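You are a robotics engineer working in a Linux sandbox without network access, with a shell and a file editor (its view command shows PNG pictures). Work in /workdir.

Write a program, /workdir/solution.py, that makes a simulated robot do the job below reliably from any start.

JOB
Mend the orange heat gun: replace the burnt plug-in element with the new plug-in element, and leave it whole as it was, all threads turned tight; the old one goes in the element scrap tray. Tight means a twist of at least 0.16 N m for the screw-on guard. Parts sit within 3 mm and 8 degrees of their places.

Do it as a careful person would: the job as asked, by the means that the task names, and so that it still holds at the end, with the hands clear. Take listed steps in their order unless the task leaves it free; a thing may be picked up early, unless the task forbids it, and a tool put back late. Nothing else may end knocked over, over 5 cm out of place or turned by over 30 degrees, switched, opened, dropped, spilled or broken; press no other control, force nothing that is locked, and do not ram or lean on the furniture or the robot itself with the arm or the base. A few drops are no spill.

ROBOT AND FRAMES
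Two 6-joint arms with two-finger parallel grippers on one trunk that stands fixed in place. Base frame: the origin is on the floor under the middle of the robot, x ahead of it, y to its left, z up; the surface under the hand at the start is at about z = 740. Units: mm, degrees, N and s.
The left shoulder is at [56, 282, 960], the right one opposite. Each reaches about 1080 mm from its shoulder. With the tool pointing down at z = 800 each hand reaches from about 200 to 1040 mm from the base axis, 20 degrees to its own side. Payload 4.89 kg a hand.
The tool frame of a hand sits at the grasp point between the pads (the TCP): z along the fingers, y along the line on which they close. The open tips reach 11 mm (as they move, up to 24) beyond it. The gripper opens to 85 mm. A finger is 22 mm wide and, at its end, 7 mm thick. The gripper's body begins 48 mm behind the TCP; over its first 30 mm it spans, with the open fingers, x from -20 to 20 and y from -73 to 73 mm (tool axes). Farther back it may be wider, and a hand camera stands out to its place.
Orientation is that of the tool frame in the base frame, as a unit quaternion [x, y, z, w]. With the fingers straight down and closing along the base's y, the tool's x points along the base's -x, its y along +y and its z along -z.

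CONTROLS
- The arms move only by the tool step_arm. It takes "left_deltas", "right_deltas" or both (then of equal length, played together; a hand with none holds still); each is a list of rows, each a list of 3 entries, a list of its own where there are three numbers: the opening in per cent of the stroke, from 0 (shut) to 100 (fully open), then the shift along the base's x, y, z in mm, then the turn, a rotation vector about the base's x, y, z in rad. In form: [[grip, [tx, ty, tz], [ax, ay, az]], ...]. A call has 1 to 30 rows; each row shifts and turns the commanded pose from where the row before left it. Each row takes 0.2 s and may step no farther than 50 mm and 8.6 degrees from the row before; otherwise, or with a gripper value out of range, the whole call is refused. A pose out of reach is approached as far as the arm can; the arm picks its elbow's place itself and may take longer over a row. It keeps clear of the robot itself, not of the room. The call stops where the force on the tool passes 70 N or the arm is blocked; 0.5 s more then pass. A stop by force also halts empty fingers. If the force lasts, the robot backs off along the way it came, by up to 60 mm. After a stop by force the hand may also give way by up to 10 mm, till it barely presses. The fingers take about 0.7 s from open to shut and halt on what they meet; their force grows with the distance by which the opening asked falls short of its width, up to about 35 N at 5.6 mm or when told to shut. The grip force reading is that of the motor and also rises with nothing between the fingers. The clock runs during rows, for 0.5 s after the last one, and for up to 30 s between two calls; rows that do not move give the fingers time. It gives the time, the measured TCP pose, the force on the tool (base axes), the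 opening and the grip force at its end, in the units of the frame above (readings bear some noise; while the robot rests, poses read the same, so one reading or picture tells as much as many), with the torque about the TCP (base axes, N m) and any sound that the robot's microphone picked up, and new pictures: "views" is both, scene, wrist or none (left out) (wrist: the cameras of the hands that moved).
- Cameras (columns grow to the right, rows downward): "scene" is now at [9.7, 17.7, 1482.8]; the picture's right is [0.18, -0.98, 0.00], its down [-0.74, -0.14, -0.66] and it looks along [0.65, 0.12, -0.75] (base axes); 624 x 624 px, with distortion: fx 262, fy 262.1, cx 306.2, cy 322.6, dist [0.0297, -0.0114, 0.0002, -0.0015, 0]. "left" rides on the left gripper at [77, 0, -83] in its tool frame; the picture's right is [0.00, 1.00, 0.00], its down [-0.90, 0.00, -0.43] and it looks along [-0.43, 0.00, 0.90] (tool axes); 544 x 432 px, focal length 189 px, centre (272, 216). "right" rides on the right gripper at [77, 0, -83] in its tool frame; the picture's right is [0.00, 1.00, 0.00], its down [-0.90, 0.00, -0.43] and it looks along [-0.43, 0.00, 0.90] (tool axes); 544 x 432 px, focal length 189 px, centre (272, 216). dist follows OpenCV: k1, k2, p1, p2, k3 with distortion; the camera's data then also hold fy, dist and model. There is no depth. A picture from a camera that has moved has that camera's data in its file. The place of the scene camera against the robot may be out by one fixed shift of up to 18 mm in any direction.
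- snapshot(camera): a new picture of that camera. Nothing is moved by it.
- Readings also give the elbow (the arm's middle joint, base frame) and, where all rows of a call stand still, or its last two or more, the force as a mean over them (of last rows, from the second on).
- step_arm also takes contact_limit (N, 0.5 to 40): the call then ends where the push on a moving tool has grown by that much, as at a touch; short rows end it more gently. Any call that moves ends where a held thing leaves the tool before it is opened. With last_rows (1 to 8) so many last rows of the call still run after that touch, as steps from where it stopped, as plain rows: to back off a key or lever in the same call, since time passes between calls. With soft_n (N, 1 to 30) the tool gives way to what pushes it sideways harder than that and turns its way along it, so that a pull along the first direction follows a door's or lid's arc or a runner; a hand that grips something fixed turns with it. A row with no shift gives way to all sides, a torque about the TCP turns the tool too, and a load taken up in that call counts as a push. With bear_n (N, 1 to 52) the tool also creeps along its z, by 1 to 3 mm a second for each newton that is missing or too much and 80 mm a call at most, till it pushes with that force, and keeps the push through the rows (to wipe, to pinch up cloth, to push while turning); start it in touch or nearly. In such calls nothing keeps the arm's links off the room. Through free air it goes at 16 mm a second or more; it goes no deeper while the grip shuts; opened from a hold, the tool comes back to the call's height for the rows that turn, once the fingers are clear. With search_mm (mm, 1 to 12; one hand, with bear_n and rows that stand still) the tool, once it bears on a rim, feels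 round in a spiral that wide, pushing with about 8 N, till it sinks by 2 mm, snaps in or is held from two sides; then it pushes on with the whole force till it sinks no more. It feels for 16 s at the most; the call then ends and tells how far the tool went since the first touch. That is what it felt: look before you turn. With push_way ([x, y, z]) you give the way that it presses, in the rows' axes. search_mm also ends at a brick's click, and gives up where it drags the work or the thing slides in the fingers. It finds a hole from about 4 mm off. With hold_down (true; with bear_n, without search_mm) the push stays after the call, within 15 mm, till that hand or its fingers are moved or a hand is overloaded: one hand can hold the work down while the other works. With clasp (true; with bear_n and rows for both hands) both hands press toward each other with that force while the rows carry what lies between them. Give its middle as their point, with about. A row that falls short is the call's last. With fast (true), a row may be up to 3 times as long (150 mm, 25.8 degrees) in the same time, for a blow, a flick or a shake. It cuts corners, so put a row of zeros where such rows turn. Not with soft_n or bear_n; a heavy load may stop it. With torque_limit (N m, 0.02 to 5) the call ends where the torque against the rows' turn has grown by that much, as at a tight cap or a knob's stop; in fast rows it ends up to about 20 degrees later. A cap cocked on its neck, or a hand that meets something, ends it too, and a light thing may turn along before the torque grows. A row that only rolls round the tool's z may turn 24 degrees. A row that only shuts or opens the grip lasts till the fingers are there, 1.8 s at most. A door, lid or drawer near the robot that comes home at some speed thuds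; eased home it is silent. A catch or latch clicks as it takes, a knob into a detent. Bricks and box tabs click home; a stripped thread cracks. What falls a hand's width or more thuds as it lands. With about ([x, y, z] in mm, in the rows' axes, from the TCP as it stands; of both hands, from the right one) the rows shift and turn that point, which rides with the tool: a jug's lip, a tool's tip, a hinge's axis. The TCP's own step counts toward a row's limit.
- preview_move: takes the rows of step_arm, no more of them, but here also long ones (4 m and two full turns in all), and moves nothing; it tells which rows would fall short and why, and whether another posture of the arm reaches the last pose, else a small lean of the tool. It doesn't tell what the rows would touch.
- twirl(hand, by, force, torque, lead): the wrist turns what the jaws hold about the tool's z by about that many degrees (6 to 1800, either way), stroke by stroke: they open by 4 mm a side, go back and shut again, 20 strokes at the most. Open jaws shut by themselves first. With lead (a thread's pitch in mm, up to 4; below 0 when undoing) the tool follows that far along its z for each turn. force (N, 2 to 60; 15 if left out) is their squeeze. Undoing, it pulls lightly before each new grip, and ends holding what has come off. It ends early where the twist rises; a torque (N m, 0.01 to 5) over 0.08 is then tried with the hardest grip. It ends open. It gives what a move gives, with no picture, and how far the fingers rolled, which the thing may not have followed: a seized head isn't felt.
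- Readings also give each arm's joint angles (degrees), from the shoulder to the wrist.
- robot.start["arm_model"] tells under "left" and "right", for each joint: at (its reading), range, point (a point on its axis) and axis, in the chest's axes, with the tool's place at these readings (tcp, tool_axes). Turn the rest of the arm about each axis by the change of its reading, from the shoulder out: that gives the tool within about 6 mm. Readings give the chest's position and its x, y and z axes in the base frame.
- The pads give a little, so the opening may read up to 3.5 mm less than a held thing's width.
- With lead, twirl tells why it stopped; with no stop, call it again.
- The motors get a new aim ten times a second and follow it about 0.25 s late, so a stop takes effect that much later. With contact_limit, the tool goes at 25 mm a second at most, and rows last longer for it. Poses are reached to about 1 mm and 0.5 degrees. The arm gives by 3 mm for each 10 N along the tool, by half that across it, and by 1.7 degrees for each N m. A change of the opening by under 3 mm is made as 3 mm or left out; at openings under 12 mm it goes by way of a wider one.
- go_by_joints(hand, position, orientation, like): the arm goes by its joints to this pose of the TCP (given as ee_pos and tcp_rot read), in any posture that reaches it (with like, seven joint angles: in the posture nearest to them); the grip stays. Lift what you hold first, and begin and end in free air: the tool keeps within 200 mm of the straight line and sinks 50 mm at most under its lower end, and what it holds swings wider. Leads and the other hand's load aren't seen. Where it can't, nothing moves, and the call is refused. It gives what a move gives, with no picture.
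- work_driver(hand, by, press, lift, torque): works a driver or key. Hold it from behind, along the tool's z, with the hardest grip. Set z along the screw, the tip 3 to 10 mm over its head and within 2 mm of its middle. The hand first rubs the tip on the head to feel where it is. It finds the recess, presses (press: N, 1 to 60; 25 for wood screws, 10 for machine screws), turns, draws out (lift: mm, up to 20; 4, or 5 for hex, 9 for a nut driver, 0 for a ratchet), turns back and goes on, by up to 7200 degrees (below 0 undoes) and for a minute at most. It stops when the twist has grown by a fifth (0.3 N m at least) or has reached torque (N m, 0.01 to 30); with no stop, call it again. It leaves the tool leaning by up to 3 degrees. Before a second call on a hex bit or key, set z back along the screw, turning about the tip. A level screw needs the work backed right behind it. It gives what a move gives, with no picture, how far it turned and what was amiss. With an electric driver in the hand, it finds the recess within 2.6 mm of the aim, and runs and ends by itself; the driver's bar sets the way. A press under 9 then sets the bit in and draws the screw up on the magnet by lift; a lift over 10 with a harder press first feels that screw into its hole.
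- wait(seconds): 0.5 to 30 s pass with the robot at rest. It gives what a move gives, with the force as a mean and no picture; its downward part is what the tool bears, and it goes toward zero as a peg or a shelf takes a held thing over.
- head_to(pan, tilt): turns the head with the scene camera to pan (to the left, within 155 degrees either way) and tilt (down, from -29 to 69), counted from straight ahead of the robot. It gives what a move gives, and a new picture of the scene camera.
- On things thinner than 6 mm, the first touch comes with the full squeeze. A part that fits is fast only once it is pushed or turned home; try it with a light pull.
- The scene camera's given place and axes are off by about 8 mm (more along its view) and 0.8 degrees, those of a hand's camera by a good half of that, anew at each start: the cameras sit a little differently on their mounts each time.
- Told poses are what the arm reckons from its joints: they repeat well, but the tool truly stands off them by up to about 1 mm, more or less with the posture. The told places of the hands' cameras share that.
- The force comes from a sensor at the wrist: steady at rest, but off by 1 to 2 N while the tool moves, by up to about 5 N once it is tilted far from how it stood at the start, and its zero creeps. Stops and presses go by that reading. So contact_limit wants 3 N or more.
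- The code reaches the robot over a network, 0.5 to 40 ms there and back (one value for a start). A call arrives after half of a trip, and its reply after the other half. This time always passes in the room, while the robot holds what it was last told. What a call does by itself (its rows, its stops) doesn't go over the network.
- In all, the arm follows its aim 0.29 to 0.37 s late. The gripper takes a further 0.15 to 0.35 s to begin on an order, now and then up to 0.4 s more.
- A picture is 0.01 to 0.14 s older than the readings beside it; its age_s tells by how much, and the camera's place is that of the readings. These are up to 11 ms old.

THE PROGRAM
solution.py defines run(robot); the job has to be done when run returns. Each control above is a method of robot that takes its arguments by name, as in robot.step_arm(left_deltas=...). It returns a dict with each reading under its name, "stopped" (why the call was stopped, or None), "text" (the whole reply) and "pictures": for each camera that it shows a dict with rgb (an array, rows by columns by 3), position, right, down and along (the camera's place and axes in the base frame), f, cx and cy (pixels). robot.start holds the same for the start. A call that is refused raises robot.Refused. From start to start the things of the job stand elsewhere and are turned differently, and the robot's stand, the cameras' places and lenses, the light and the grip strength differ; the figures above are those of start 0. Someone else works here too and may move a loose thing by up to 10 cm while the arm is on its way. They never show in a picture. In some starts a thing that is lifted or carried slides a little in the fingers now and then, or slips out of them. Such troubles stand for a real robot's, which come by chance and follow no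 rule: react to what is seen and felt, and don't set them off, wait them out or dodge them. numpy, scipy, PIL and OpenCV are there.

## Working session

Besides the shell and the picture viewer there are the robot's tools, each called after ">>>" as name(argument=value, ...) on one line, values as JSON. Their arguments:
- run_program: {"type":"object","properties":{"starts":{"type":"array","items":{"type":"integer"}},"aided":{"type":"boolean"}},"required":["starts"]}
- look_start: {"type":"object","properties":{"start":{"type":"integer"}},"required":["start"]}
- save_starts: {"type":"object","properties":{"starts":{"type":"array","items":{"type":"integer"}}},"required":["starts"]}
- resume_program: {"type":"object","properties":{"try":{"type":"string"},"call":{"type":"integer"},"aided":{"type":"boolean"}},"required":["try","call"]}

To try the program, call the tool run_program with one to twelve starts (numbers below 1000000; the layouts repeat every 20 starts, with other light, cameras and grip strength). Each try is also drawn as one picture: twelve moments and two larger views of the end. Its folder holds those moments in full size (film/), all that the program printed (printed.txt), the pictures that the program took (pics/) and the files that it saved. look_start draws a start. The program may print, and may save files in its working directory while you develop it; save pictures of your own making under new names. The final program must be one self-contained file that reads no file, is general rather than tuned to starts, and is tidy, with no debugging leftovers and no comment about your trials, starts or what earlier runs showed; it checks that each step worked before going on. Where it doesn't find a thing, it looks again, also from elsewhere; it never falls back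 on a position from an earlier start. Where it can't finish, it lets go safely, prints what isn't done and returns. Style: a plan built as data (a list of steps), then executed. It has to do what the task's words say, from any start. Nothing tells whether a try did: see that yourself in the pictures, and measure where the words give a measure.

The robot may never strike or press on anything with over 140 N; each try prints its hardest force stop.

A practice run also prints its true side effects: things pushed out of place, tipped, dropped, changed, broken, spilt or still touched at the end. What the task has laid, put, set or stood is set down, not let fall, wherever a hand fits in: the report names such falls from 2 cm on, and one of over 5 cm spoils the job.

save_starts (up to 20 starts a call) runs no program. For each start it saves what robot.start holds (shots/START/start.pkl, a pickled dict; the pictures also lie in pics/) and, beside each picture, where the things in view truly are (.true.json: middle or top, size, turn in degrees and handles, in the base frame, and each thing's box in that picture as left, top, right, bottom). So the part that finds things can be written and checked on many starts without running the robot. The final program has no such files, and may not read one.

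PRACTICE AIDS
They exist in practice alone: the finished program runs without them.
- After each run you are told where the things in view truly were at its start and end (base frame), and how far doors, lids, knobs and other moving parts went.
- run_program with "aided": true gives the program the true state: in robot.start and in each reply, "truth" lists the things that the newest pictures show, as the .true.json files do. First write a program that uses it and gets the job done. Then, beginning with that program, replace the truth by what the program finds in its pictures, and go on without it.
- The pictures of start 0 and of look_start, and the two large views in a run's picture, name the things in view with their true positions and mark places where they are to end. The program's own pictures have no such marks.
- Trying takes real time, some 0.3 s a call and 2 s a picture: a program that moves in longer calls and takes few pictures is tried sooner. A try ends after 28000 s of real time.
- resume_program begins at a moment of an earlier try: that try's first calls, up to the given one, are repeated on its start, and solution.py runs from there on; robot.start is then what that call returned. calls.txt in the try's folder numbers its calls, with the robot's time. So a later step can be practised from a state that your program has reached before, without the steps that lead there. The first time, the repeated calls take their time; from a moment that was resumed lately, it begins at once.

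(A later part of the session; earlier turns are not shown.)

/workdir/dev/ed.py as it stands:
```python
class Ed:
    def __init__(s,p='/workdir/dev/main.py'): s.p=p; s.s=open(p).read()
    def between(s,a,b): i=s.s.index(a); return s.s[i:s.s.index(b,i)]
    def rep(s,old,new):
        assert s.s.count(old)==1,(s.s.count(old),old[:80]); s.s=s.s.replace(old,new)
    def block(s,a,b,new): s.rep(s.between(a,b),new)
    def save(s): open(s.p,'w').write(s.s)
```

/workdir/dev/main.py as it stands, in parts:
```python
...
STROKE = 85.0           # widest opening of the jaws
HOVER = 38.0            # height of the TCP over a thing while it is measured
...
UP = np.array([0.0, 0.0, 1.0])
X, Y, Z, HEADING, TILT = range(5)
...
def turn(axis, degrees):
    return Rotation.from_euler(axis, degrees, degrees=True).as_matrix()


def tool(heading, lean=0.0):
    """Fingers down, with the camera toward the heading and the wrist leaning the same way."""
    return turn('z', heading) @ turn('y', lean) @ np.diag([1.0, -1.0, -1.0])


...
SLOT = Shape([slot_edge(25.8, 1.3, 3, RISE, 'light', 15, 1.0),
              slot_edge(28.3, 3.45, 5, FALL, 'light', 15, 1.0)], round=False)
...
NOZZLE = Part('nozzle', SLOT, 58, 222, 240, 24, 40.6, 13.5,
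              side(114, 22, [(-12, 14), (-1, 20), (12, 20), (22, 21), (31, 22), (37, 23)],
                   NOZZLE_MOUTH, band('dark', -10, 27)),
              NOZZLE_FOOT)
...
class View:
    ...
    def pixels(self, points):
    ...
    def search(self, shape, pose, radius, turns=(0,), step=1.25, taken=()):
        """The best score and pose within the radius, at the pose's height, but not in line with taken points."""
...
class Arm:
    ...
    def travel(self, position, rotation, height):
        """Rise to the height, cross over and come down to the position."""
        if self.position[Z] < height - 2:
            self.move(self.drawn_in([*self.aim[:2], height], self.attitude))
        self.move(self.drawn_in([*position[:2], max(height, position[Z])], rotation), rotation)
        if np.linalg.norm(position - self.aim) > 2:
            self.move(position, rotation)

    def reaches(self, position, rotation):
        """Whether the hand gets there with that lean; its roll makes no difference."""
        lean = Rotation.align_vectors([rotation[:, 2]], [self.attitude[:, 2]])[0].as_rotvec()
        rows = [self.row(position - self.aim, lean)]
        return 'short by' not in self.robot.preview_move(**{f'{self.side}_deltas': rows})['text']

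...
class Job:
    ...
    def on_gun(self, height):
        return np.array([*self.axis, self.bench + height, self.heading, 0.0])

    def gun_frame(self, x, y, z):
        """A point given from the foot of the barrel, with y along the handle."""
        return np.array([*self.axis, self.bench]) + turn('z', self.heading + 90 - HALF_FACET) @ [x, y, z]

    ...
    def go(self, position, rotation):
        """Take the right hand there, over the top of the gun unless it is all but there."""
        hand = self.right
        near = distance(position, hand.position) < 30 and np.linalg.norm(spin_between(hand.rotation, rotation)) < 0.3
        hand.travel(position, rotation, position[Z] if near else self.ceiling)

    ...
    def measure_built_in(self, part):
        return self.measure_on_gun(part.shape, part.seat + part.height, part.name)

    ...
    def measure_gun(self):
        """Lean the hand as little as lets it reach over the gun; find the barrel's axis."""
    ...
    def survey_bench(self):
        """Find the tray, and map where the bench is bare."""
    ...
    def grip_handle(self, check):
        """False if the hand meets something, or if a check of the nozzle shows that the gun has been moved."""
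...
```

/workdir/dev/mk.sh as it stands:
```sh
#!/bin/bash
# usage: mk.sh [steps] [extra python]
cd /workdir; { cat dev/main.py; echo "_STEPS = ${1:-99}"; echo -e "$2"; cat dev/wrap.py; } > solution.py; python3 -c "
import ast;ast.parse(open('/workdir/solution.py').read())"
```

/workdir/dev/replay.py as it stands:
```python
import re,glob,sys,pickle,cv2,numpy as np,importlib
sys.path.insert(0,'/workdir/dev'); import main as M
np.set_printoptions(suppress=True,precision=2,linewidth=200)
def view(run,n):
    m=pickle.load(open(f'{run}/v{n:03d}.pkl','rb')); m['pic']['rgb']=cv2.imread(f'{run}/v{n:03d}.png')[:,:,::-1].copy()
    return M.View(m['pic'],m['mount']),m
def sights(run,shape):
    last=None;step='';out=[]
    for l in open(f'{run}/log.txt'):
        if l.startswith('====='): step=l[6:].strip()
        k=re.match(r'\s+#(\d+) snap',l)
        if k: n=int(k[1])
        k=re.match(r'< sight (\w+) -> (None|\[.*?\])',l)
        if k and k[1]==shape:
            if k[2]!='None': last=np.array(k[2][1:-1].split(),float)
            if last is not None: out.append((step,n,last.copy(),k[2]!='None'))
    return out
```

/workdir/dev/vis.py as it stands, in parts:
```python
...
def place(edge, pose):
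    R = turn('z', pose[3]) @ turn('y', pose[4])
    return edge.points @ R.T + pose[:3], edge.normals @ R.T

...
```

```bash
cd /workdir; grep -n "twirl" runs/062_start98/log.txt | cut -c1-420; echo; grep -n "twirl" runs/062_start94/log.txt | cut -c1-420; grep -E "^=====|^> |look_down_on|free_spot|left the tool" runs/062_start96/log.txt | cut -c1-150
```

```text
114:  #89 [158] r twirl p=[651.4 119.4 940.5] h=-37.8 z=[-0.3 0.2] j7=-109.6 f=[-0.1 0.2 0.3] w=64.4 ## fingers rolled: -405.0 | strokes: 4
116:  #91 [209] r twirl p=[651.1 119.7 940.1] h=-173.5 z=[0.3 0.2] j7=26.3 f=[0.4 -0.5 0.2] w=64.8 ## fingers rolled: -405.0 | strokes: 4
118:  #93 [235] r twirl p=[650.4 120.2 945.0] h=6.5 z=[-0.2 0.2] j7=-153.7 f=[0.9 0.1 -0.1] w=51.7 ## fingers rolled: -360.0 | strokes: 3 | stopped: it has come off its thread and is still held
584:  #519 [735] r twirl p=[650.8 120.3 938.1] h=-127.7 z=[0.8 -0.0] j7=-19.3 f=[0.3 0.0 -0.2] w=64.4 ## fingers rolled: 405.0 | strokes: 4
586:  #521 [768] r twirl p=[651.3 120.4 937.5] h=-172.4 z=[0.5 -0.5] j7=25.5 f=[0.7 0.2 0.0] w=64.4 ## fingers rolled: 405.0 | strokes: 4
588:  #523 [798] r twirl p=[650.3 120.1 938.8] h=135.5 z=[0.0 -0.3] j7=77.4 f=[0.2 0.5 0.7] w=64.4 ## fingers rolled: 256.0 | strokes: 4 | stopped: the twist at the wrist rose to the torque asked for

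111:  #86 [153] r twirl p=[601.2 69.8 941.1] h=-38.3 z=[-0.1 -0.2] j7=-110.1 f=[0.1 0.7 1.1] w=64.8 ## fingers rolled: -405.0 | strokes: 4
113:  #88 [204] r twirl p=[601.3 69.9 942.1] h=-173.3 z=[0.5 -0.1] j7=25.1 f=[-0.3 0.0 1.0] w=64.8 ## fingers rolled: -405.0 | strokes: 4
115:  #90 [230] r twirl p=[601.6 69.9 944.7] h=6.2 z=[0.0 -0.1] j7=-154.6 f=[-0.4 1.5 0.0] w=51.6 ## fingers rolled: -360.0 | strokes: 3 | stopped: it has come off its thread and is still held
549:  #429 [666] r twirl p=[601.7 70.8 938.3] h=-127.5 z=[-0.9 0.3] j7=-21.2 f=[-0.9 0.8 -0.1] w=64.3 ## fingers rolled: 405.0 | strokes: 4
552:  #432 [700] r twirl p=[601.9 70.8 938.3] h=-172.2 z=[0.6 0.0] j7=23.9 f=[-0.5 0.6 0.9] w=64.3 ## fingers rolled: 405.0 | strokes: 4
554:  #434 [729] r twirl p=[601.4 70.5 939.1] h=149.9 z=[-0.1 0.4] j7=61.5 f=[-0.9 0.9 0.8] w=64.3 ## fingers rolled: 258.0 | strokes: 4 | stopped: the twist at the wrist rose to the torque asked for
===== find the gun
===== find the new element
===== calibrate the hand camera
===== measure the gun
===== find the tray and room for the parts
===== hold the gun
===== pull the nozzle off
> grasp nozzle [ 702.27 168.82 1021.42 -82.53 0. ] -82.53
< free_spot nozzle -> [476.43 103.41 798.77 -82.7 0. ] 
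> set_down [476.43 103.41 798.77 -82.7 0. ]
  #70 [86] r step_ p=[674.4 162.6 1084.7] h=-82.5 z=[-0.6 5.9] j7=-64.5 f=[-0.3 0.4 0.0] w=0.0 ## heard: thud | stopped in row 4 (right hand): the hel
> find_dropped nozzle
> retrieve nozzle [ 674.4 162.6 1084.7]
> seek slot [674.4 162.6 798.77 -82.7 0. ] 150 ([780.96 -1.37 833.77] [780.96 -1.37 808.77] [780.96 -1.37 783.77] [702.27 168.82 830.77] [702.27 168.8
> seek nfoot [674.4 162.6 798.77 -82.7 0. ] 150 ([780.96 -1.37 833.77] [780.96 -1.37 808.77] [780.96 -1.37 783.77] [702.27 168.82 830.77] [702.27 168.
> find_lying nozzle [ 674.4 162.6 1084.7]
< look_down_on nozzle -> (0.97 [595.69 218.05 740. 272. 0. ]) 
> stand_up nozzle [595.69 218.05 740. 272. 0. ]
< free_spot nozzle -> [456.43 103.41 798.77 -82.7 0. ] 
> take_fallen nozzle [595.69 218.05 740. 272. 0. ] 22 [272. 452.]
  #184 [206] r step_ p=[456.5 103.7 914.3] h=-89.9 z=[-0.4 -0.2] j7=-49.1 f=[0.1 0.9 0.6] w=0.0 ## heard: thud | stopped in row 6 (right hand): the he
> seek slot [456.5 103.7 798.77 -82.7 0. ] 150 ([780.96 -1.37 833.77] [780.96 -1.37 808.77] [780.96 -1.37 783.77] [702.27 168.82 830.77] [702.27 168.8
> seek nfoot [456.5 103.7 798.77 -82.7 0. ] 150 ([780.96 -1.37 833.77] [780.96 -1.37 808.77] [780.96 -1.37 783.77] [702.27 168.82 830.77] [702.27 168.
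> find_lying nozzle [456.5 103.7 914.3]
< look_down_on nozzle -> (0.98 [546.52 181.57 740. 224. 0. ]) 
> seek slot [546.52 181.57 798.77 -82.7 0. ] 150 ([780.96 -1.37 833.77] [780.96 -1.37 808.77] [780.96 -1.37 783.77] [702.27 168.82 830.77] [702.27 168
> seek nfoot [546.52 181.57 798.77 -82.7 0. ] 150 ([780.96 -1.37 833.77] [780.96 -1.37 808.77] [780.96 -1.37 783.77] [702.27 168.82 830.77] [702.27 16
> find_lying nozzle [546.52 181.57 740. 224. 0. ]
< look_down_on nozzle -> (0.96 [546.01 181.78 740. 224. 0. ]) 
> stand_up nozzle [546.01 181.78 740. 224. 0. ]
< free_spot nozzle -> [456.43 103.41 798.77 -82.7 0. ] 
> take_fallen nozzle [546.01 181.78 740. 224. 0. ] 22 [224. 404.]
  #400 [454] r step_ p=[544.4 183.1 890.4] h=-136.0 z=[0.1 0.0] j7=-2.7 f=[-0.2 0.5 -0.2] w=0.0 ## stopped in row 5 (right hand): the held thing left 
> seek slot [544.4 183.1 798.77 -82.7 0. ] 150 ([780.96 -1.37 833.77] [780.96 -1.37 808.77] [780.96 -1.37 783.77] [702.27 168.82 830.77] [702.27 168.8
> seek nfoot [544.4 183.1 798.77 -82.7 0. ] 150 ([780.96 -1.37 833.77] [780.96 -1.37 808.77] [780.96 -1.37 783.77] [702.27 168.82 830.77] [702.27 168.
> find_lying nozzle [544.4 183.1 890.4]
< look_down_on nozzle -> (0.97 [536.86 176.82 740. 224. 0. ]) 
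> stand_up nozzle [536.86 176.82 740. 224. 0. ]
< free_spot nozzle -> [456.43 103.41 798.77 -82.7 0. ] 
> take_fallen nozzle [536.86 176.82 740. 224. 0. ] 22 [224. 404.]
< look_down_on nozzle -> (0.94 [459.41 102.45 740. 272. 0. ]) 
> take_fallen nozzle [459.41 102.45 740. 272. 0. ] 22 (272.00) 38
  #534 [615] r step_ p=[457.8 98.1 890.0] h=-88.0 z=[-1.0 35.0] j7=-57.6 f=[-0.8 1.0 -1.0] w=14.4 ## stopped in row 5 (right hand): the held thing lef
> seek slot [457.8 98.1 798.77 -82.7 0. ] 150 ([780.96 -1.37 833.77] [780.96 -1.37 808.77] [780.96 -1.37 783.77] [702.27 168.82 830.77] [702.27 168.82
> seek nfoot [457.8 98.1 798.77 -82.7 0. ] 150 ([780.96 -1.37 833.77] [780.96 -1.37 808.77] [780.96 -1.37 783.77] [702.27 168.82 830.77] [702.27 168.8
> find_lying nozzle [457.8 98.1 890. ]
< look_down_on nozzle -> (0.99 [462.59 97. 740. 288. 0. ]) 
> stand_up nozzle [462.59 97. 740. 288. 0. ]
< free_spot nozzle -> [456.43 103.41 798.77 -82.7 0. ] 
> take_fallen nozzle [462.59 97. 740. 288. 0. ] 22 [288. 468.]
< look_down_on nozzle -> (0.97 [459.71 104.19 740. 272. 0. ]) 
> take_fallen nozzle [459.71 104.19 740. 272. 0. ] 22 (272.00) 38
  #668 [760] r step_ p=[457.6 100.3 888.9] h=-87.8 z=[-1.2 35.2] j7=-57.8 f=[-0.7 0.6 -0.4] w=0.0 ## stopped in row 5 (right hand): the held thing lef
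> seek slot [457.6 100.3 798.77 -82.7 0. ] 150 ([780.96 -1.37 833.77] [780.96 -1.37 808.77] [780.96 -1.37 783.77] [702.27 168.82 830.77] [702.27 168.8
> seek nfoot [457.6 100.3 798.77 -82.7 0. ] 150 ([780.96 -1.37 833.77] [780.96 -1.37 808.77] [780.96 -1.37 783.77] [702.27 168.82 830.77] [702.27 168.
> find_lying nozzle [457.6 100.3 888.9]
< look_down_on nozzle -> (0.98 [455.89 107.38 740. 288. 0. ]) 
> stand_up nozzle [455.89 107.38 740. 288. 0. ]
< free_spot nozzle -> [456.43 103.41 798.77 -82.7 0. ] 
> take_fallen nozzle [455.89 107.38 740. 288. 0. ] 22 [288. 468.]
< look_down_on nozzle -> (0.98 [459.82 102.34 740. 272. 0. ]) 
> take_fallen nozzle [459.82 102.34 740. 272. 0. ] 22 (272.00) 38
> seek slot [456.1 103.4 798.77 -82.7 0. ] 150 ([780.96 -1.37 833.77] [780.96 -1.37 808.77] [780.96 -1.37 783.77] [702.27 168.82 830.77] [702.27 168.8
> pick_up nozzle
> grasp nozzle [ 462.04 94.62 798.77 -164.52 0. ] -164.52
< free_spot nozzle -> [476.43 103.41 798.77 -82.7 0. ] 
> set_down [476.43 103.41 798.77 -82.7 0. ]
===== unscrew the guard
< free_spot guard -> [461.43 -36.59 795.77 -82.7 0. ] 
> set_down [461.43 -36.59 795.77 -82.7 0. ]
===== lift the tube and its sleeve off
> grasp outlet tube [702.76 168.72 981.09 -82.7 0. ] -82.70
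< free_spot outlet tube -> [ 546.43 -171.59 838.77 -82.7 0. ] 
> set_down [ 546.43 -171.59 838.77 -82.7 0. ]
===== pull the burnt element out and scrap it
> grasp burnt element [702.07 168.52 962.9 -82.7 0. ] -82.70
> set_down [613.95 -13.2 834.77 -82.7 0. ]
===== plug the new element in
> pick_up new element
> grasp new element [780.8 -1.15 833.77 -82.7 0. ] -82.70
> lower_onto new element [701.75 169.04 962.77 -82.7 0. ]
===== put the tube and its sleeve back
> pick_up outlet tube
> grasp outlet tube [ 547.17 -170.49 838.77 -82.7 0. ] -82.70
< free_spot outlet tube -> [ 546.43 -171.59 838.77 -82.7 0. ] 
> set_down [ 546.43 -171.59 838.77 -82.7 0. ]
```

```bash
cd /workdir; grep -n "===== measure the gun" -A16 runs/062_start96/log.txt | cut -c1-330; grep -n "> take_fallen" -A9 runs/062_start96/log.txt | grep -E "take_fallen|w=(4[0-9]|3[0-9]|5[0-9]|0|14)\." | cut -c1-190; grep -B1 "look_down_on" runs/062_start96/log.txt | grep -v "^--" | cut -c1-100 | head; grep -B2 "look_down_on" runs/062_start96/log.txt | grep snapshot
```

```text
33:===== measure the gun
34-  #20 [29] r step_ p=[779.5 18.1 1083.7] h=-179.9 z=[0.2 0.1] j7=22.1 f=[0.4 0.1 0.1] w=85.2 e=[-1.3 -0.6 -1.1][0.2 -0.2 0.1] 
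35-  #22 [33] r step_ p=[644.2 23.2 1084.6] h=-82.5 z=[0.2 0.0] j7=-70.9 f=[0.3 0.1 -0.1] w=85.2 e=[0.6 0.3 -0.2][0.0 -0.2 0.0] 
36-  #23 preview right hand would fall short: row 1 (row 1: joint 3 at its end (1 is at the shoulder); short by 7.0 mm and 0.0 degrees; no clear posture reaches the last pose from here; it does with the tool turned by [12.0, -9.0, 0.0] degrees about the base axes)
37-  #29 [35] r step_ p=[684.4 152.9 1084.1] h=-82.6 z=[-0.9 5.9] j7=-65.5 f=[0.4 0.2 0.4] w=85.2 e=[0.8 0.0 -0.7][0.0 0.1 -0.1] 
38-  #30 [36] r step_ p=[684.0 152.6 1057.8] h=-82.6 z=[-0.9 5.9] j7=-65.5 f=[0.1 -0.1 0.4] w=85.2 e=[0.4 -0.3 -1.0][0.0 0.1 -0.1] 
39-  #31 snapshot
40-< sight slot -> [ 700.87 169.08 1020.77 -82.65 0. ] support 1.00
41-  #33 [37] r step_ p=[700.5 169.0 1059.0] h=-82.6 z=[-0.8 6.0] j7=-65.1 f=[0.1 -0.2 0.1] w=85.2 e=[-0.4 -0.1 0.2][0.1 0.0 -0.1] 
42-  #34 snapshot
43-< sight slot -> [ 701.51 169.13 1020.77 -82.76 0. ] support 0.94
44-  #35 [40] r step_ p=[701.2 168.7 1058.4] h=97.5 z=[-0.9 6.3] j7=114.7 f=[0.0 0.0 -1.0] w=85.2 e=[0.4 -0.4 -0.4][0.3 0.1 0.1] 
45-  #36 snapshot
46-< sight slot -> [ 701.37 168.21 1020.77 -82.64 0. ] support 1.00
47-  #37 [42] r step_ p=[700.7 168.9 1058.6] h=-82.3 z=[-0.7 6.1] j7=-65.4 f=[0.2 0.2 -0.1] w=85.2 e=[-0.1 -0.2 -0.2][0.2 -0.1 0.2] 
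48-< measure_on_gun slot -> [ 701.43 168.41 1020.69 -82.7 0. ] 
49-===== find the tray and room for the parts
165:> take_fallen nozzle [595.69 218.05 740. 272. 0. ] 22 [272. 452.]
170-  #178 [198] r step_ p=[594.5 218.0 768.0] h=-87.9 z=[-0.2 -0.1] j7=-51.4 f=[0.2 0.3 0.5] w=43.2 e=[0.4 0.0 0.2][-0.1 0.3 0.0] 
171-  #179 [200] r step_ p=[594.5 217.9 891.5] h=-87.9 z=[-0.2 -0.1] j7=-51.4 f=[0.2 0.3 -1.0] w=43.2 e=[0.4 -0.1 0.7][-0.1 0.3 0.0] 
172-< take_fallen nozzle -> 272.00 
173-  #181 [202] r step_ p=[594.5 218.1 1085.2] h=-87.9 z=[-0.2 -0.1] j7=-51.4 f=[0.5 0.5 -0.3] w=43.2 e=[0.3 0.1 0.4][-0.0 0.2 0.0] 
174-  #183 [204] r step_ p=[456.3 103.2 1084.6] h=-89.8 z=[0.1 0.2] j7=-49.0 f=[0.6 0.7 -0.2] w=43.2 e=[-0.1 -0.2 -0.2][0.2 -0.1 0.2] 
304:> take_fallen nozzle [546.01 181.78 740. 224. 0. ] 22 [224. 404.]
309-  #399 [452] r step_ p=[544.6 183.1 768.2] h=-136.1 z=[0.2 0.1] j7=-2.7 f=[-1.0 -0.3 2.9] w=42.0 e=[-0.3 0.1 0.4][0.1 -0.2 -0.1] 
310-  #400 [454] r step_ p=[544.4 183.1 890.4] h=-136.0 z=[0.1 0.0] j7=-2.7 f=[-0.2 0.5 -0.2] w=0.0 ## stopped in row 5 (right hand): the held thing left the tool; the commanded pose is now 
376:> take_fallen nozzle [536.86 176.82 740. 224. 0. ] 22 [224. 404.]
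381-  #511 [582] r step_ p=[535.9 178.0 767.6] h=-136.2 z=[-0.1 -0.0] j7=-2.4 f=[-0.6 0.0 0.3] w=42.0 e=[0.2 -0.0 -0.2][-0.0 0.1 -0.2] 
382-  #512 [584] r step_ p=[536.1 178.2 891.0] h=-136.2 z=[-0.1 -0.0] j7=-2.4 f=[0.0 0.6 -0.5] w=42.0 e=[0.4 0.2 0.2][-0.0 0.1 -0.2] 
383-< take_fallen nozzle -> 224.00 
384-  #514 [586] r step_ p=[456.8 103.5 890.4] h=-90.0 z=[0.0 0.2] j7=-49.0 f=[0.3 0.3 -0.4] w=42.0 e=[0.4 0.1 -0.4][0.2 -0.0 0.0] 
385-  #515 [592] r step_* p=[456.9 104.0 767.4] h=-90.0 z=[0.0 0.2] j7=-48.9 f=[-0.1 0.1 1.3] w=42.0 ## stopped in row 5 (right hand): TOUCH
394:> take_fallen nozzle [459.41 102.45 740. 272. 0. ] 22 (272.00) 38
399-  #533 [613] r step_ p=[458.2 98.3 768.4] h=-88.1 z=[-1.1 35.4] j7=-57.8 f=[-0.8 0.4 -0.5] w=42.0 e=[0.3 -0.2 0.6][0.2 -0.0 -0.1] 
400-  #534 [615] r step_ p=[457.8 98.1 890.0] h=-88.0 z=[-1.0 35.0] j7=-57.6 f=[-0.8 1.0 -1.0] w=14.4 ## stopped in row 5 (right hand): the held thing left the tool; the commanded pose is no
466:> take_fallen nozzle [462.59 97. 740. 288. 0. ] 22 [288. 468.]
471-  #645 [727] r step_ p=[460.8 96.9 768.1] h=-72.2 z=[-0.1 0.1] j7=-67.5 f=[-0.6 -0.1 3.4] w=43.2 e=[-0.2 0.4 0.3][0.1 0.1 -0.1] 
472-  #646 [729] r step_ p=[460.9 96.7 891.3] h=-72.2 z=[-0.0 0.2] j7=-67.5 f=[0.1 0.6 -0.1] w=43.2 e=[-0.1 0.2 0.5][0.1 0.0 -0.1] 
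473-< take_fallen nozzle -> 288.00 
474-  #648 [731] r step_ p=[456.4 103.3 891.0] h=-89.7 z=[-0.0 0.2] j7=-49.2 f=[0.4 0.3 -0.2] w=43.2 e=[-0.0 -0.1 0.2][0.2 0.0 0.3] 
475-  #649 [736] r step_* p=[457.1 103.4 767.9] h=-89.7 z=[0.0 -0.0] j7=-49.3 f=[0.1 0.4 1.2] w=43.2 ## stopped in row 5 (right hand): TOUCH
484:> take_fallen nozzle [459.71 104.19 740. 272. 0. ] 22 (272.00) 38
489-  #667 [758] r step_ p=[457.8 100.5 768.0] h=-88.3 z=[-1.0 35.1] j7=-57.2 f=[-0.2 0.2 -0.3] w=41.6 e=[-0.4 0.3 0.2][-0.2 -0.1 -0.2] 
490-  #668 [760] r step_ p=[457.6 100.3 888.9] h=-87.8 z=[-1.2 35.2] j7=-57.8 f=[-0.7 0.6 -0.4] w=0.0 ## stopped in row 5 (right hand): the held thing left the tool; the commanded pose is no
556:> take_fallen nozzle [455.89 107.38 740. 288. 0. ] 22 [288. 468.]
561-  #779 [872] r step_ p=[454.2 107.2 767.6] h=-71.9 z=[-0.0 0.2] j7=-66.7 f=[0.0 0.9 0.8] w=42.0 e=[-0.1 0.3 -0.2][0.1 0.0 0.1] 
562-  #780 [873] r step_ p=[454.0 107.0 890.5] h=-71.9 z=[-0.1 0.1] j7=-66.7 f=[-0.1 0.5 -0.7] w=42.0 e=[-0.3 0.1 -0.3][0.0 0.1 0.1] 
563-< take_fallen nozzle -> 288.00 
564-  #782 [875] r step_ p=[456.6 103.4 890.6] h=-89.8 z=[-0.0 0.2] j7=-49.2 f=[-0.5 0.9 -0.4] w=42.0 e=[0.2 -0.0 -0.2][0.2 -0.0 0.2] 
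565-  #783 [881] r step_* p=[456.6 103.1 767.4] h=-89.7 z=[-0.2 -0.0] j7=-49.2 f=[-0.3 1.1 1.6] w=42.0 ## stopped in row 5 (right hand): TOUCH
574:> take_fallen nozzle [459.82 102.34 740. 272. 0. ] 22 (272.00) 38
579-  #801 [902] r step_ p=[458.2 98.4 768.0] h=-87.9 z=[-1.2 35.1] j7=-58.0 f=[-0.8 0.4 0.0] w=41.6 e=[-0.1 0.0 0.2][-0.2 -0.0 0.0] 
580-  #802 [904] r step_ p=[458.1 98.0 890.6] h=-87.9 z=[-1.2 35.1] j7=-58.0 f=[-1.0 1.2 -1.2] w=41.6 e=[-0.2 -0.4 -0.2][-0.2 -0.0 0.0] 
581-< take_fallen nozzle -> 272.00 
582-  #803 [906] r step_ p=[458.5 98.9 891.1] h=90.7 z=[-1.2 35.2] j7=123.2 f=[-1.1 0.8 -0.8] w=41.6 e=[0.2 0.6 0.4][0.1 -0.2 0.2] 
583-  #804 [908] r step_ p=[456.9 103.3 890.9] h=90.0 z=[0.0 49.7] j7=130.3 f=[-0.7 1.1 -1.4] w=41.6 e=[0.5 -0.1 0.1][0.1 -0.0 0.0] 
< search_colours side_noz -> (0.97 [595.69 218.05 740. 272. 0. ])
< look_down_on nozzle -> (0.97 [595.69 218.05 740. 272. 0. ]) 
< search_colours side_noz -> (0.98 [546.52 181.57 740. 224. 0. ])
< look_down_on nozzle -> (0.98 [546.52 181.57 740. 224. 0. ]) 
< search_colours side_noz -> (0.96 [546.01 181.78 740. 224. 0. ])
< look_down_on nozzle -> (0.96 [546.01 181.78 740. 224. 0. ]) 
< search_colours side_noz -> (0.97 [536.86 176.82 740. 224. 0. ])
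< look_down_on nozzle -> (0.97 [536.86 176.82 740. 224. 0. ]) 
< search_colours side_noz -> (0.94 [459.41 102.45 740. 272. 0. ])
< look_down_on nozzle -> (0.94 [459.41 102.45 740. 272. 0. ]) 
  #171 snapshot
  #288 snapshot
  #392 snapshot
  #504 snapshot
  #526 snapshot
  #638 snapshot
  #660 snapshot
  #772 snapshot
  #794 snapshot
```

```bash
cd /workdir; cat > dev/t27.py <<'E'
from replay import *
run='runs/062_start96'
ims=[]
for n,p in ((171,[595.69,218.05,740,272,0]),(392,[546.01,181.78,740,224,0]),(526,[459.41,102.45,740,272,0])):
    v,m=view(run,n); p=np.array(p,float)
    # top view rectified at z=762
    A=M.turn('z',p[3]); s=0.2
    gx,gy=np.meshgrid(np.arange(-40,60,s),np.arange(-45,45,s))
    pts=np.stack([gx,gy,np.full_like(gx,22)],-1)@A.T+p[:3]
    px=v.pixels(pts).astype(np.float32)
    im=cv2.remap(m['pic']['rgb'][:,:,::-1].copy(),px,None,cv2.INTER_CUBIC)
    im=np.clip(im*1.5,0,255).astype(np.uint8)
    for x in (-11,0,11): cv2.line(im,(int((x+40)/s),0),(int((x+40)/s),im.shape[0]),(0,0,255) if x else (255,0,0),1)
    ims.append(im)
cv2.imwrite('pics/lyingnoz.png',np.hstack(ims))
E
python3 dev/t27.py
```

```text
(no output)
```

View /workdir/pics/lyingnoz.png

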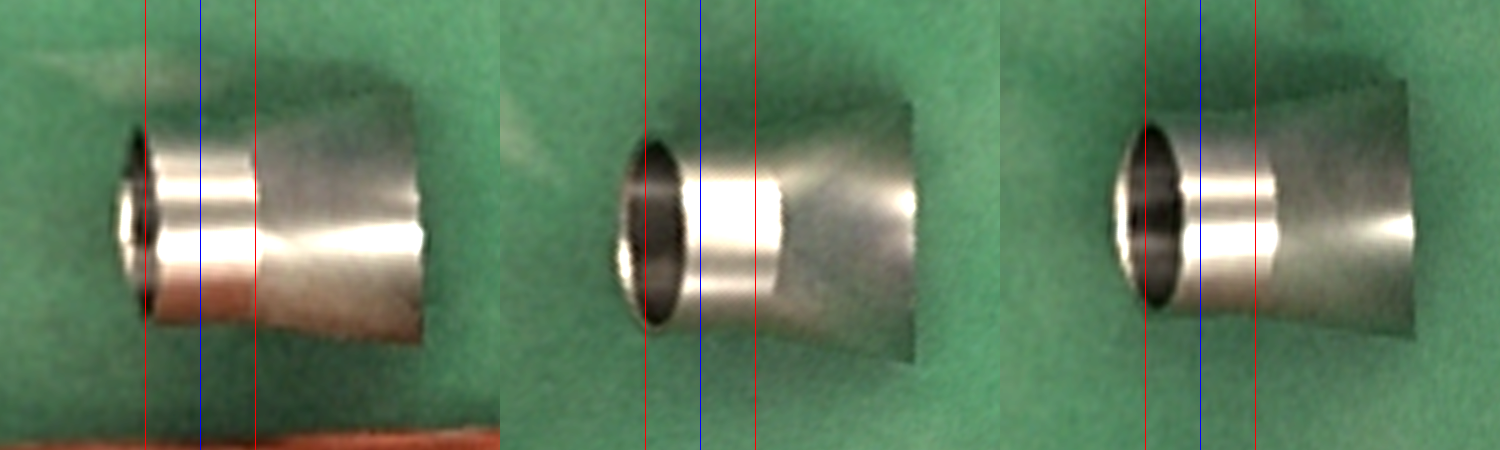

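```bash
cd /workdir; python3 - <<'E'
import sys; sys.path.insert(0,'dev')
from ed import Ed
e=Ed()
e.block("    def measure_gun(self):","    def survey_bench(self):",'''    def measure_gun(self):
        """Find the barrel's axis and the way that the gun is turned."""
        guess = self.on_gun(NOZZLE.seat + NOZZLE.height)
        score, pose = self.overview.search(SLOT, guess, 70, range(-20, 21, 4))
        if score > 0.45:
            self.axis, self.heading = pose[:2], pose[HEADING]
        self.right.travel(self.gun_frame(-40, -130, self.ceiling - self.bench), tool(self.heading), self.ceiling)
        self.heading = self.measure_built_in(NOZZLE)[HEADING]

''')
e.rep('''    def spot_on_gun(self, shape, height, what):''','''    def choose_lean(self, place):
        """Lean the hand as little as lets it reach over the place, with a little to spare."""
        top = np.array([*(1.007 * place[:2]), self.ceiling + 2])
        leans = (lean for lean in (0, 6, 12, 18, 24) if self.right.reaches(top, tool(self.heading, lean)))
        self.lean = next(leans, self.lean)

    def spot_on_gun(self, shape, height, what):''')
e.rep('''        for _ in range(5):
            self.go(guess[:3] + HOVER * UP, tool(self.heading, self.lean))
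''','''        for _ in range(5):
            if not self.gun_held:
                self.choose_lean(guess)
            self.go(guess[:3] + HOVER * UP, tool(self.heading, self.lean))
''')
e.rep('''        for _ in range(3):
            if self.grip_handle(check=True):
''','''        for _ in range(3):
            self.choose_lean(self.axis)
            if self.grip_handle(check=True):
''')
e.rep("""        for _ in range(9):
            self.right.opening = STROKE
            standing""","""        for _ in range(15):
            self.right.opening = STROKE
            standing""")
e.rep('''        for _ in range(5):
            try:
                if part in self.places:''','''        for _ in range(8):
            try:
                if part in self.places:''')
e.save()
E
grep -h "^FINAL" runs/0[3-6]*/log.txt | grep -o "lean [0-9]*" | sort | uniq -c; for r in runs/0[4-6]*; do [ -f $r/log.txt ] && echo $(grep -m1 "measure_on_gun slot" $r/log.txt | awk '{gsub(/\[/,"");printf "%d %d", ($5+25)/50, ($6+5)/50}') $(grep "^FINAL" $r/log.txt | grep -o "lean [0-9]*"); done | sort | uniq -c; cat dev/x_lean.py
```

```text
     83 lean 0
      8 lean 12
      2 lean 18
      2 lean 6
      6 12 1 lean 0
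     19 12 2 lean 0
      6 12 3 lean 0
      3 12 4 lean 0
      1 12 4 lean 6
      9 13 1 lean 0
      5 13 2 lean 0
      2 13 3 lean 0
      5 14 3 lean 12
      2 14 3 lean 18
      1 14 3 lean 6

# throwaway: force a larger lean
_reaches = Arm.reaches; _measure = Job.measure_gun
def _m(job):
    Arm.reaches = lambda s, p, R: _reaches(s, p, R) and (distance(p, job.axis) > 1 or R[2, 2] > -0.96)
    try: _measure(job)
    finally: Arm.reaches = _reaches
PLAN = [tuple(_m if x is _measure else x for x in s) for s in PLAN]
```

```bash
cd /workdir; cp dev/main.py dev/main_v14.py; bash dev/mk.sh
```

```text
(no output)
```

>>> run_program(starts=[116,136,104,105,106,107,108,109,110,111,112,113])

```text
start 116: the program ran to its end; ended at 651 s after 380 calls; force stops 0; side effects: none; picture: runs/063_start116/film.png
truly, at the start (base frame, mm): flanged outlet tube middle [700.0, 170.0, 931.0], turned -90.0 degrees; new plug-in element middle [780.0, 0.0, 788.0], turned -90.0 degrees; screw-on guard middle [700.0, 170.0, 899.0], turned -90.0 degrees; wide nozzle middle [700.0, 170.0, 991.0], turned -90.0 degrees; element scrap tray top [614.0, -12.0, 744.0], turned 90.0 degrees
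truly, at the end (base frame, mm): flanged outlet tube middle [700.0, 170.0, 931.0], turned -91.0 degrees; new plug-in element middle [700.0, 170.0, 917.0], turned -91.0 degrees; screw-on guard middle [700.0, 170.0, 900.0], turned -91.0 degrees; wide nozzle middle [700.0, 170.0, 991.0], turned -92.0 degrees; burnt plug-in element middle [614.0, -11.0, 789.0], turned -90.0 degrees; element scrap tray top [614.0, -12.0, 744.0], turned 90.0 degrees; stripped gun body middle [700.0, 235.0, 815.0], turned -90.0 degrees; hot end leaflet middle [939.0, 375.0, 873.0], turned -95.0 degrees; element scrap tray middle [614.0, -12.0, 757.0], turned 90.0 degrees; guide pillar middle [705.0, 695.0, 777.0], turned -90.0 degrees
The heat gun is mended.

start 136: the program ran to its end; ended at 1072 s after 823 calls; force stops 0; side effects: none; picture: runs/063_start136/film.png
truly, at the start (base frame, mm): flanged outlet tube middle [700.0, 170.0, 931.0], turned -90.0 degrees; new plug-in element middle [780.0, 0.0, 788.0], turned -90.0 degrees; screw-on guard middle [700.0, 170.0, 899.0], turned -90.0 degrees; wide nozzle middle [700.0, 170.0, 991.0], turned -90.0 degrees; element scrap tray top [614.0, -11.0, 744.0], turned 90.0 degrees
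truly, at the end (base frame, mm): flanged outlet tube middle [700.0, 170.0, 931.0], turned -93.0 degrees; new plug-in element middle [700.0, 170.0, 917.0], turned -90.0 degrees; screw-on guard middle [700.0, 170.0, 900.0], turned -87.0 degrees; wide nozzle middle [700.0, 170.0, 991.0], turned -91.0 degrees; burnt plug-in element middle [614.0, -11.0, 789.0], turned -90.0 degrees; element scrap tray top [614.0, -11.0, 744.0], turned 90.0 degrees; stripped gun body middle [700.0, 235.0, 815.0], turned -90.0 degrees; hot end leaflet middle [939.0, 375.0, 873.0], turned -94.0 degrees; element scrap tray middle [614.0, -11.0, 757.0], turned 90.0 degrees; guide pillar middle [705.0, 695.0, 777.0], turned -90.0 degrees
The nozzle has slipped out of the fingers.
Looking for the nozzle on the bench.
The heat gun is mended.

start 104: the program ran to its end; ended at 659 s after 379 calls; force stops 0; side effects: none; picture: runs/063_start104/film.png
truly, at the start (base frame, mm): flanged outlet tube middle [600.0, 70.0, 931.0], turned -90.0 degrees; new plug-in element middle [680.0, -100.0, 788.0], turned -90.0 degrees; screw-on guard middle [600.0, 70.0, 899.0], turned -90.0 degrees; wide nozzle middle [600.0, 70.0, 991.0], turned -90.0 degrees; element scrap tray top [566.0, -277.0, 744.0], turned -120.0 degrees; element scrap tray middle [566.0, -277.0, 757.0], turned -120.0 degrees
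truly, at the end (base frame, mm): flanged outlet tube middle [599.0, 69.0, 931.0], turned -89.0 degrees; new plug-in element middle [599.0, 70.0, 917.0], turned -91.0 degrees; screw-on guard middle [599.0, 70.0, 899.0], turned -95.0 degrees; wide nozzle middle [599.0, 69.0, 991.0], turned -92.0 degrees; burnt plug-in element middle [568.0, -278.0, 789.0], turned -91.0 degrees; element scrap tray top [566.0, -277.0, 744.0], turned -120.0 degrees; stripped gun body middle [599.0, 135.0, 815.0], turned -90.0 degrees; hot end leaflet middle [807.0, 470.0, 873.0], turned -108.0 degrees; guide pillar middle [605.0, 595.0, 777.0], turned -90.0 degrees; element scrap tray middle [566.0, -277.0, 757.0], turned -120.0 degrees
The guard has slipped out of the fingers.
The heat gun is mended.

start 105: the program ran to its end; ended at 611 s after 359 calls; force stops 0; side effects: none; picture: runs/063_start105/film.png
truly, at the start (base frame, mm): flanged outlet tube middle [600.0, 220.0, 931.0], turned -90.0 degrees; new plug-in element middle [680.0, 50.0, 788.0], turned -90.0 degrees; screw-on guard middle [600.0, 220.0, 899.0], turned -90.0 degrees; wide nozzle middle [600.0, 220.0, 991.0], turned -90.0 degrees; element scrap tray top [504.0, 18.0, 744.0], turned -84.0 degrees; stripped gun body middle [600.0, 285.0, 815.0], turned -90.0 degrees; element scrap tray middle [504.0, 18.0, 757.0], turned -84.0 degrees
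truly, at the end (base frame, mm): flanged outlet tube middle [600.0, 220.0, 931.0], turned -90.0 degrees; new plug-in element middle [601.0, 220.0, 917.0], turned -91.0 degrees; screw-on guard middle [601.0, 220.0, 900.0], turned -88.0 degrees; wide nozzle middle [600.0, 220.0, 991.0], turned -91.0 degrees; burnt plug-in element middle [503.0, 17.0, 789.0], turned -90.0 degrees; element scrap tray top [504.0, 18.0, 744.0], turned -84.0 degrees; stripped gun body middle [601.0, 285.0, 815.0], turned -90.0 degrees; hot end leaflet middle [792.0, 549.0, 873.0], turned -93.0 degrees; element scrap tray middle [504.0, 18.0, 757.0], turned -84.0 degrees; guide pillar middle [605.0, 745.0, 777.0], turned -90.0 degrees
The heat gun is mended.

start 106: the program ran to its end; ended at 697 s after 401 calls; force stops 0; side effects: none; picture: runs/063_start106/film.png
truly, at the start (base frame, mm): flanged outlet tube middle [650.0, 170.0, 931.0], turned -90.0 degrees; new plug-in element middle [730.0, 0.0, 788.0], turned -90.0 degrees; screw-on guard middle [650.0, 170.0, 899.0], turned -90.0 degrees; wide nozzle middle [650.0, 170.0, 991.0], turned -90.0 degrees; element scrap tray top [553.0, -7.0, 744.0], turned -55.0 degrees
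truly, at the end (base frame, mm): flanged outlet tube middle [649.0, 170.0, 931.0], turned -90.0 degrees; new plug-in element middle [649.0, 170.0, 917.0], turned -92.0 degrees; screw-on guard middle [649.0, 170.0, 900.0], turned -91.0 degrees; wide nozzle middle [649.0, 170.0, 991.0], turned -93.0 degrees; burnt plug-in element middle [552.0, -8.0, 789.0], turned -93.0 degrees; element scrap tray top [553.0, -7.0, 744.0], turned -55.0 degrees; stripped gun body middle [650.0, 235.0, 815.0], turned -90.0 degrees; hot end leaflet middle [897.0, 420.0, 873.0], turned -90.0 degrees; element scrap tray middle [553.0, -7.0, 757.0], turned -55.0 degrees; guide pillar middle [655.0, 695.0, 777.0], turned -90.0 degrees
Looking for the nozzle on the bench.
The heat gun is mended.

start 107: the program ran to its end; ended at 652 s after 363 calls; force stops 0; side effects: none; picture: runs/063_start107/film.png
truly, at the start (base frame, mm): flanged outlet tube middle [600.0, 70.0, 931.0], turned -90.0 degrees; new plug-in element middle [680.0, -100.0, 788.0], turned -90.0 degrees; screw-on guard middle [600.0, 70.0, 899.0], turned -90.0 degrees; wide nozzle middle [600.0, 70.0, 991.0], turned -90.0 degrees; element scrap tray top [563.0, -222.0, 744.0], turned -67.0 degrees
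truly, at the end (base frame, mm): flanged outlet tube middle [601.0, 70.0, 931.0], turned -94.0 degrees; new plug-in element middle [601.0, 70.0, 917.0], turned -90.0 degrees; screw-on guard middle [601.0, 70.0, 899.0], turned -95.0 degrees; wide nozzle middle [601.0, 70.0, 991.0], turned -93.0 degrees; burnt plug-in element middle [564.0, -223.0, 789.0], turned -90.0 degrees; element scrap tray top [563.0, -222.0, 744.0], turned -67.0 degrees; stripped gun body middle [601.0, 135.0, 815.0], turned -90.0 degrees; hot end leaflet middle [881.0, 285.0, 873.0], turned -91.0 degrees; element scrap tray middle [563.0, -222.0, 757.0], turned -67.0 degrees; guide pillar middle [605.0, 595.0, 777.0], turned -90.0 degrees
The heat gun is mended.

start 108: the program ran to its end; ended at 642 s after 366 calls; force stops 0; side effects: none; picture: runs/063_start108/film.png
truly, at the start (base frame, mm): flanged outlet tube middle [650.0, 170.0, 931.0], turned -90.0 degrees; new plug-in element middle [730.0, 0.0, 788.0], turned -90.0 degrees; screw-on guard middle [650.0, 170.0, 899.0], turned -90.0 degrees; wide nozzle middle [650.0, 170.0, 991.0], turned -90.0 degrees; element scrap tray top [574.0, -167.0, 744.0], turned -83.0 degrees; stripped gun body middle [650.0, 235.0, 815.0], turned -90.0 degrees; hot end leaflet middle [864.0, 316.0, 873.0], turned -70.0 degrees
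truly, at the end (base frame, mm): flanged outlet tube middle [649.0, 170.0, 931.0], turned -90.0 degrees; new plug-in element middle [649.0, 170.0, 917.0], turned -90.0 degrees; screw-on guard middle [649.0, 170.0, 899.0], turned -94.0 degrees; wide nozzle middle [649.0, 170.0, 991.0], turned -90.0 degrees; burnt plug-in element middle [572.0, -168.0, 789.0], turned -90.0 degrees; element scrap tray top [574.0, -167.0, 744.0], turned -83.0 degrees; stripped gun body middle [649.0, 235.0, 815.0], turned -90.0 degrees; hot end leaflet middle [864.0, 316.0, 873.0], turned -70.0 degrees; element scrap tray middle [574.0, -167.0, 757.0], turned -83.0 degrees; guide pillar middle [655.0, 695.0, 777.0], turned -90.0 degrees
The heat gun is mended.

start 109: the program ran to its end; ended at 758 s after 460 calls; force stops 0; side effects: none; picture: runs/063_start109/film.png
truly, at the start (base frame, mm): flanged outlet tube middle [650.0, 120.0, 931.0], turned -90.0 degrees; new plug-in element middle [730.0, -50.0, 788.0], turned -90.0 degrees; screw-on guard middle [650.0, 120.0, 899.0], turned -90.0 degrees; wide nozzle middle [650.0, 120.0, 991.0], turned -90.0 degrees; element scrap tray top [558.0, -156.0, 744.0], turned -61.0 degrees
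truly, at the end (base frame, mm): flanged outlet tube middle [651.0, 120.0, 931.0], turned -84.0 degrees; new plug-in element middle [651.0, 121.0, 917.0], turned -90.0 degrees; screw-on guard middle [651.0, 121.0, 899.0], turned -92.0 degrees; wide nozzle middle [651.0, 120.0, 991.0], turned -92.0 degrees; burnt plug-in element middle [557.0, -155.0, 789.0], turned -90.0 degrees; element scrap tray top [558.0, -156.0, 744.0], turned -61.0 degrees; stripped gun body middle [651.0, 186.0, 815.0], turned -90.0 degrees; hot end leaflet middle [883.0, 320.0, 873.0], turned -80.0 degrees; element scrap tray middle [558.0, -156.0, 757.0], turned -61.0 degrees; guide pillar middle [655.0, 645.0, 777.0], turned -90.0 degrees
The nozzle has slipped out of the fingers.
Looking for the nozzle on the bench.
Putting the nozzle down to grip it afresh.
The heat gun is mended.

start 110: the program ran to its end; ended at 638 s after 361 calls; force stops 0; side effects: none; picture: runs/063_start110/film.png
truly, at the start (base frame, mm): flanged outlet tube middle [650.0, 70.0, 931.0], turned -90.0 degrees; new plug-in element middle [730.0, -100.0, 788.0], turned -90.0 degrees; screw-on guard middle [650.0, 70.0, 899.0], turned -90.0 degrees; wide nozzle middle [650.0, 70.0, 991.0], turned -90.0 degrees; element scrap tray top [634.0, -241.0, 744.0], turned -117.0 degrees
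truly, at the end (base frame, mm): flanged outlet tube middle [651.0, 71.0, 931.0], turned -90.0 degrees; new plug-in element middle [651.0, 70.0, 917.0], turned -90.0 degrees; screw-on guard middle [651.0, 70.0, 899.0], turned -93.0 degrees; wide nozzle middle [651.0, 71.0, 991.0], turned -94.0 degrees; burnt plug-in element middle [635.0, -241.0, 789.0], turned -90.0 degrees; element scrap tray top [634.0, -241.0, 744.0], turned -117.0 degrees; stripped gun body middle [651.0, 135.0, 815.0], turned -90.0 degrees; hot end leaflet middle [845.0, 410.0, 873.0], turned -80.0 degrees; guide pillar middle [655.0, 595.0, 777.0], turned -90.0 degrees; element scrap tray middle [634.0, -241.0, 757.0], turned -117.0 degrees
The heat gun is mended.

start 111: the program ran to its end; ended at 638 s after 358 calls; force stops 0; side effects: none; picture: runs/063_start111/film.png
truly, at the start (base frame, mm): flanged outlet tube middle [600.0, 120.0, 931.0], turned -90.0 degrees; new plug-in element middle [680.0, -50.0, 788.0], turned -90.0 degrees; screw-on guard middle [600.0, 120.0, 899.0], turned -90.0 degrees; wide nozzle middle [600.0, 120.0, 991.0], turned -90.0 degrees; element scrap tray top [480.0, -143.0, 744.0], turned -96.0 degrees; stripped gun body middle [600.0, 185.0, 815.0], turned -90.0 degrees
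truly, at the end (base frame, mm): flanged outlet tube middle [601.0, 120.0, 931.0], turned -95.0 degrees; new plug-in element middle [601.0, 120.0, 917.0], turned -90.0 degrees; screw-on guard middle [601.0, 120.0, 900.0], turned -107.0 degrees; wide nozzle middle [601.0, 120.0, 991.0], turned -91.0 degrees; burnt plug-in element middle [481.0, -144.0, 789.0], turned -93.0 degrees; element scrap tray top [480.0, -143.0, 744.0], turned -96.0 degrees; stripped gun body middle [601.0, 185.0, 815.0], turned -90.0 degrees; hot end leaflet middle [831.0, 323.0, 873.0], turned -84.0 degrees; element scrap tray middle [480.0, -143.0, 757.0], turned -96.0 degrees; guide pillar middle [605.0, 645.0, 777.0], turned -90.0 degrees
The heat gun is mended.

start 112: the program ran to its end; ended at 651 s after 379 calls; force stops 0; side effects: none; picture: runs/063_start112/film.png
truly, at the start (base frame, mm): flanged outlet tube middle [650.0, 70.0, 931.0], turned -90.0 degrees; new plug-in element middle [730.0, -100.0, 788.0], turned -90.0 degrees; screw-on guard middle [650.0, 70.0, 899.0], turned -90.0 degrees; wide nozzle middle [650.0, 70.0, 991.0], turned -90.0 degrees; element scrap tray top [604.0, -249.0, 744.0], turned -80.0 degrees; stripped gun body middle [650.0, 135.0, 815.0], turned -90.0 degrees
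truly, at the end (base frame, mm): flanged outlet tube middle [649.0, 70.0, 931.0], turned -87.0 degrees; new plug-in element middle [649.0, 70.0, 917.0], turned -90.0 degrees; screw-on guard middle [649.0, 70.0, 900.0], turned -92.0 degrees; wide nozzle middle [649.0, 70.0, 991.0], turned -91.0 degrees; burnt plug-in element middle [604.0, -250.0, 789.0], turned -91.0 degrees; element scrap tray top [604.0, -249.0, 744.0], turned -80.0 degrees; stripped gun body middle [649.0, 135.0, 815.0], turned -90.0 degrees; hot end leaflet middle [889.0, 389.0, 873.0], turned -100.0 degrees; element scrap tray middle [604.0, -249.0, 757.0], turned -80.0 degrees; guide pillar middle [655.0, 595.0, 777.0], turned -90.0 degrees
The heat gun is mended.

start 113: the program ran to its end; ended at 645 s after 362 calls; force stops 0; side effects: none; picture: runs/063_start113/film.png
truly, at the start (base frame, mm): flanged outlet tube middle [600.0, 220.0, 931.0], turned -90.0 degrees; new plug-in element middle [680.0, 50.0, 788.0], turned -90.0 degrees; screw-on guard middle [600.0, 220.0, 899.0], turned -90.0 degrees; wide nozzle middle [600.0, 220.0, 991.0], turned -90.0 degrees; element scrap tray top [470.0, -87.0, 744.0], turned -122.0 degrees; element scrap tray middle [470.0, -87.0, 757.0], turned -122.0 degrees
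truly, at the end (base frame, mm): flanged outlet tube middle [600.0, 219.0, 931.0], turned -90.0 degrees; new plug-in element middle [600.0, 220.0, 917.0], turned -90.0 degrees; screw-on guard middle [600.0, 220.0, 899.0], turned -91.0 degrees; wide nozzle middle [600.0, 219.0, 991.0], turned -92.0 degrees; burnt plug-in element middle [471.0, -88.0, 789.0], turned -91.0 degrees; element scrap tray top [470.0, -87.0, 744.0], turned -122.0 degrees; stripped gun body middle [600.0, 285.0, 815.0], turned -90.0 degrees; hot end leaflet middle [818.0, 388.0, 873.0], turned -91.0 degrees; element scrap tray middle [470.0, -87.0, 757.0], turned -122.0 degrees; guide pillar middle [605.0, 745.0, 777.0], turned -90.0 degrees
The heat gun is mended.
```

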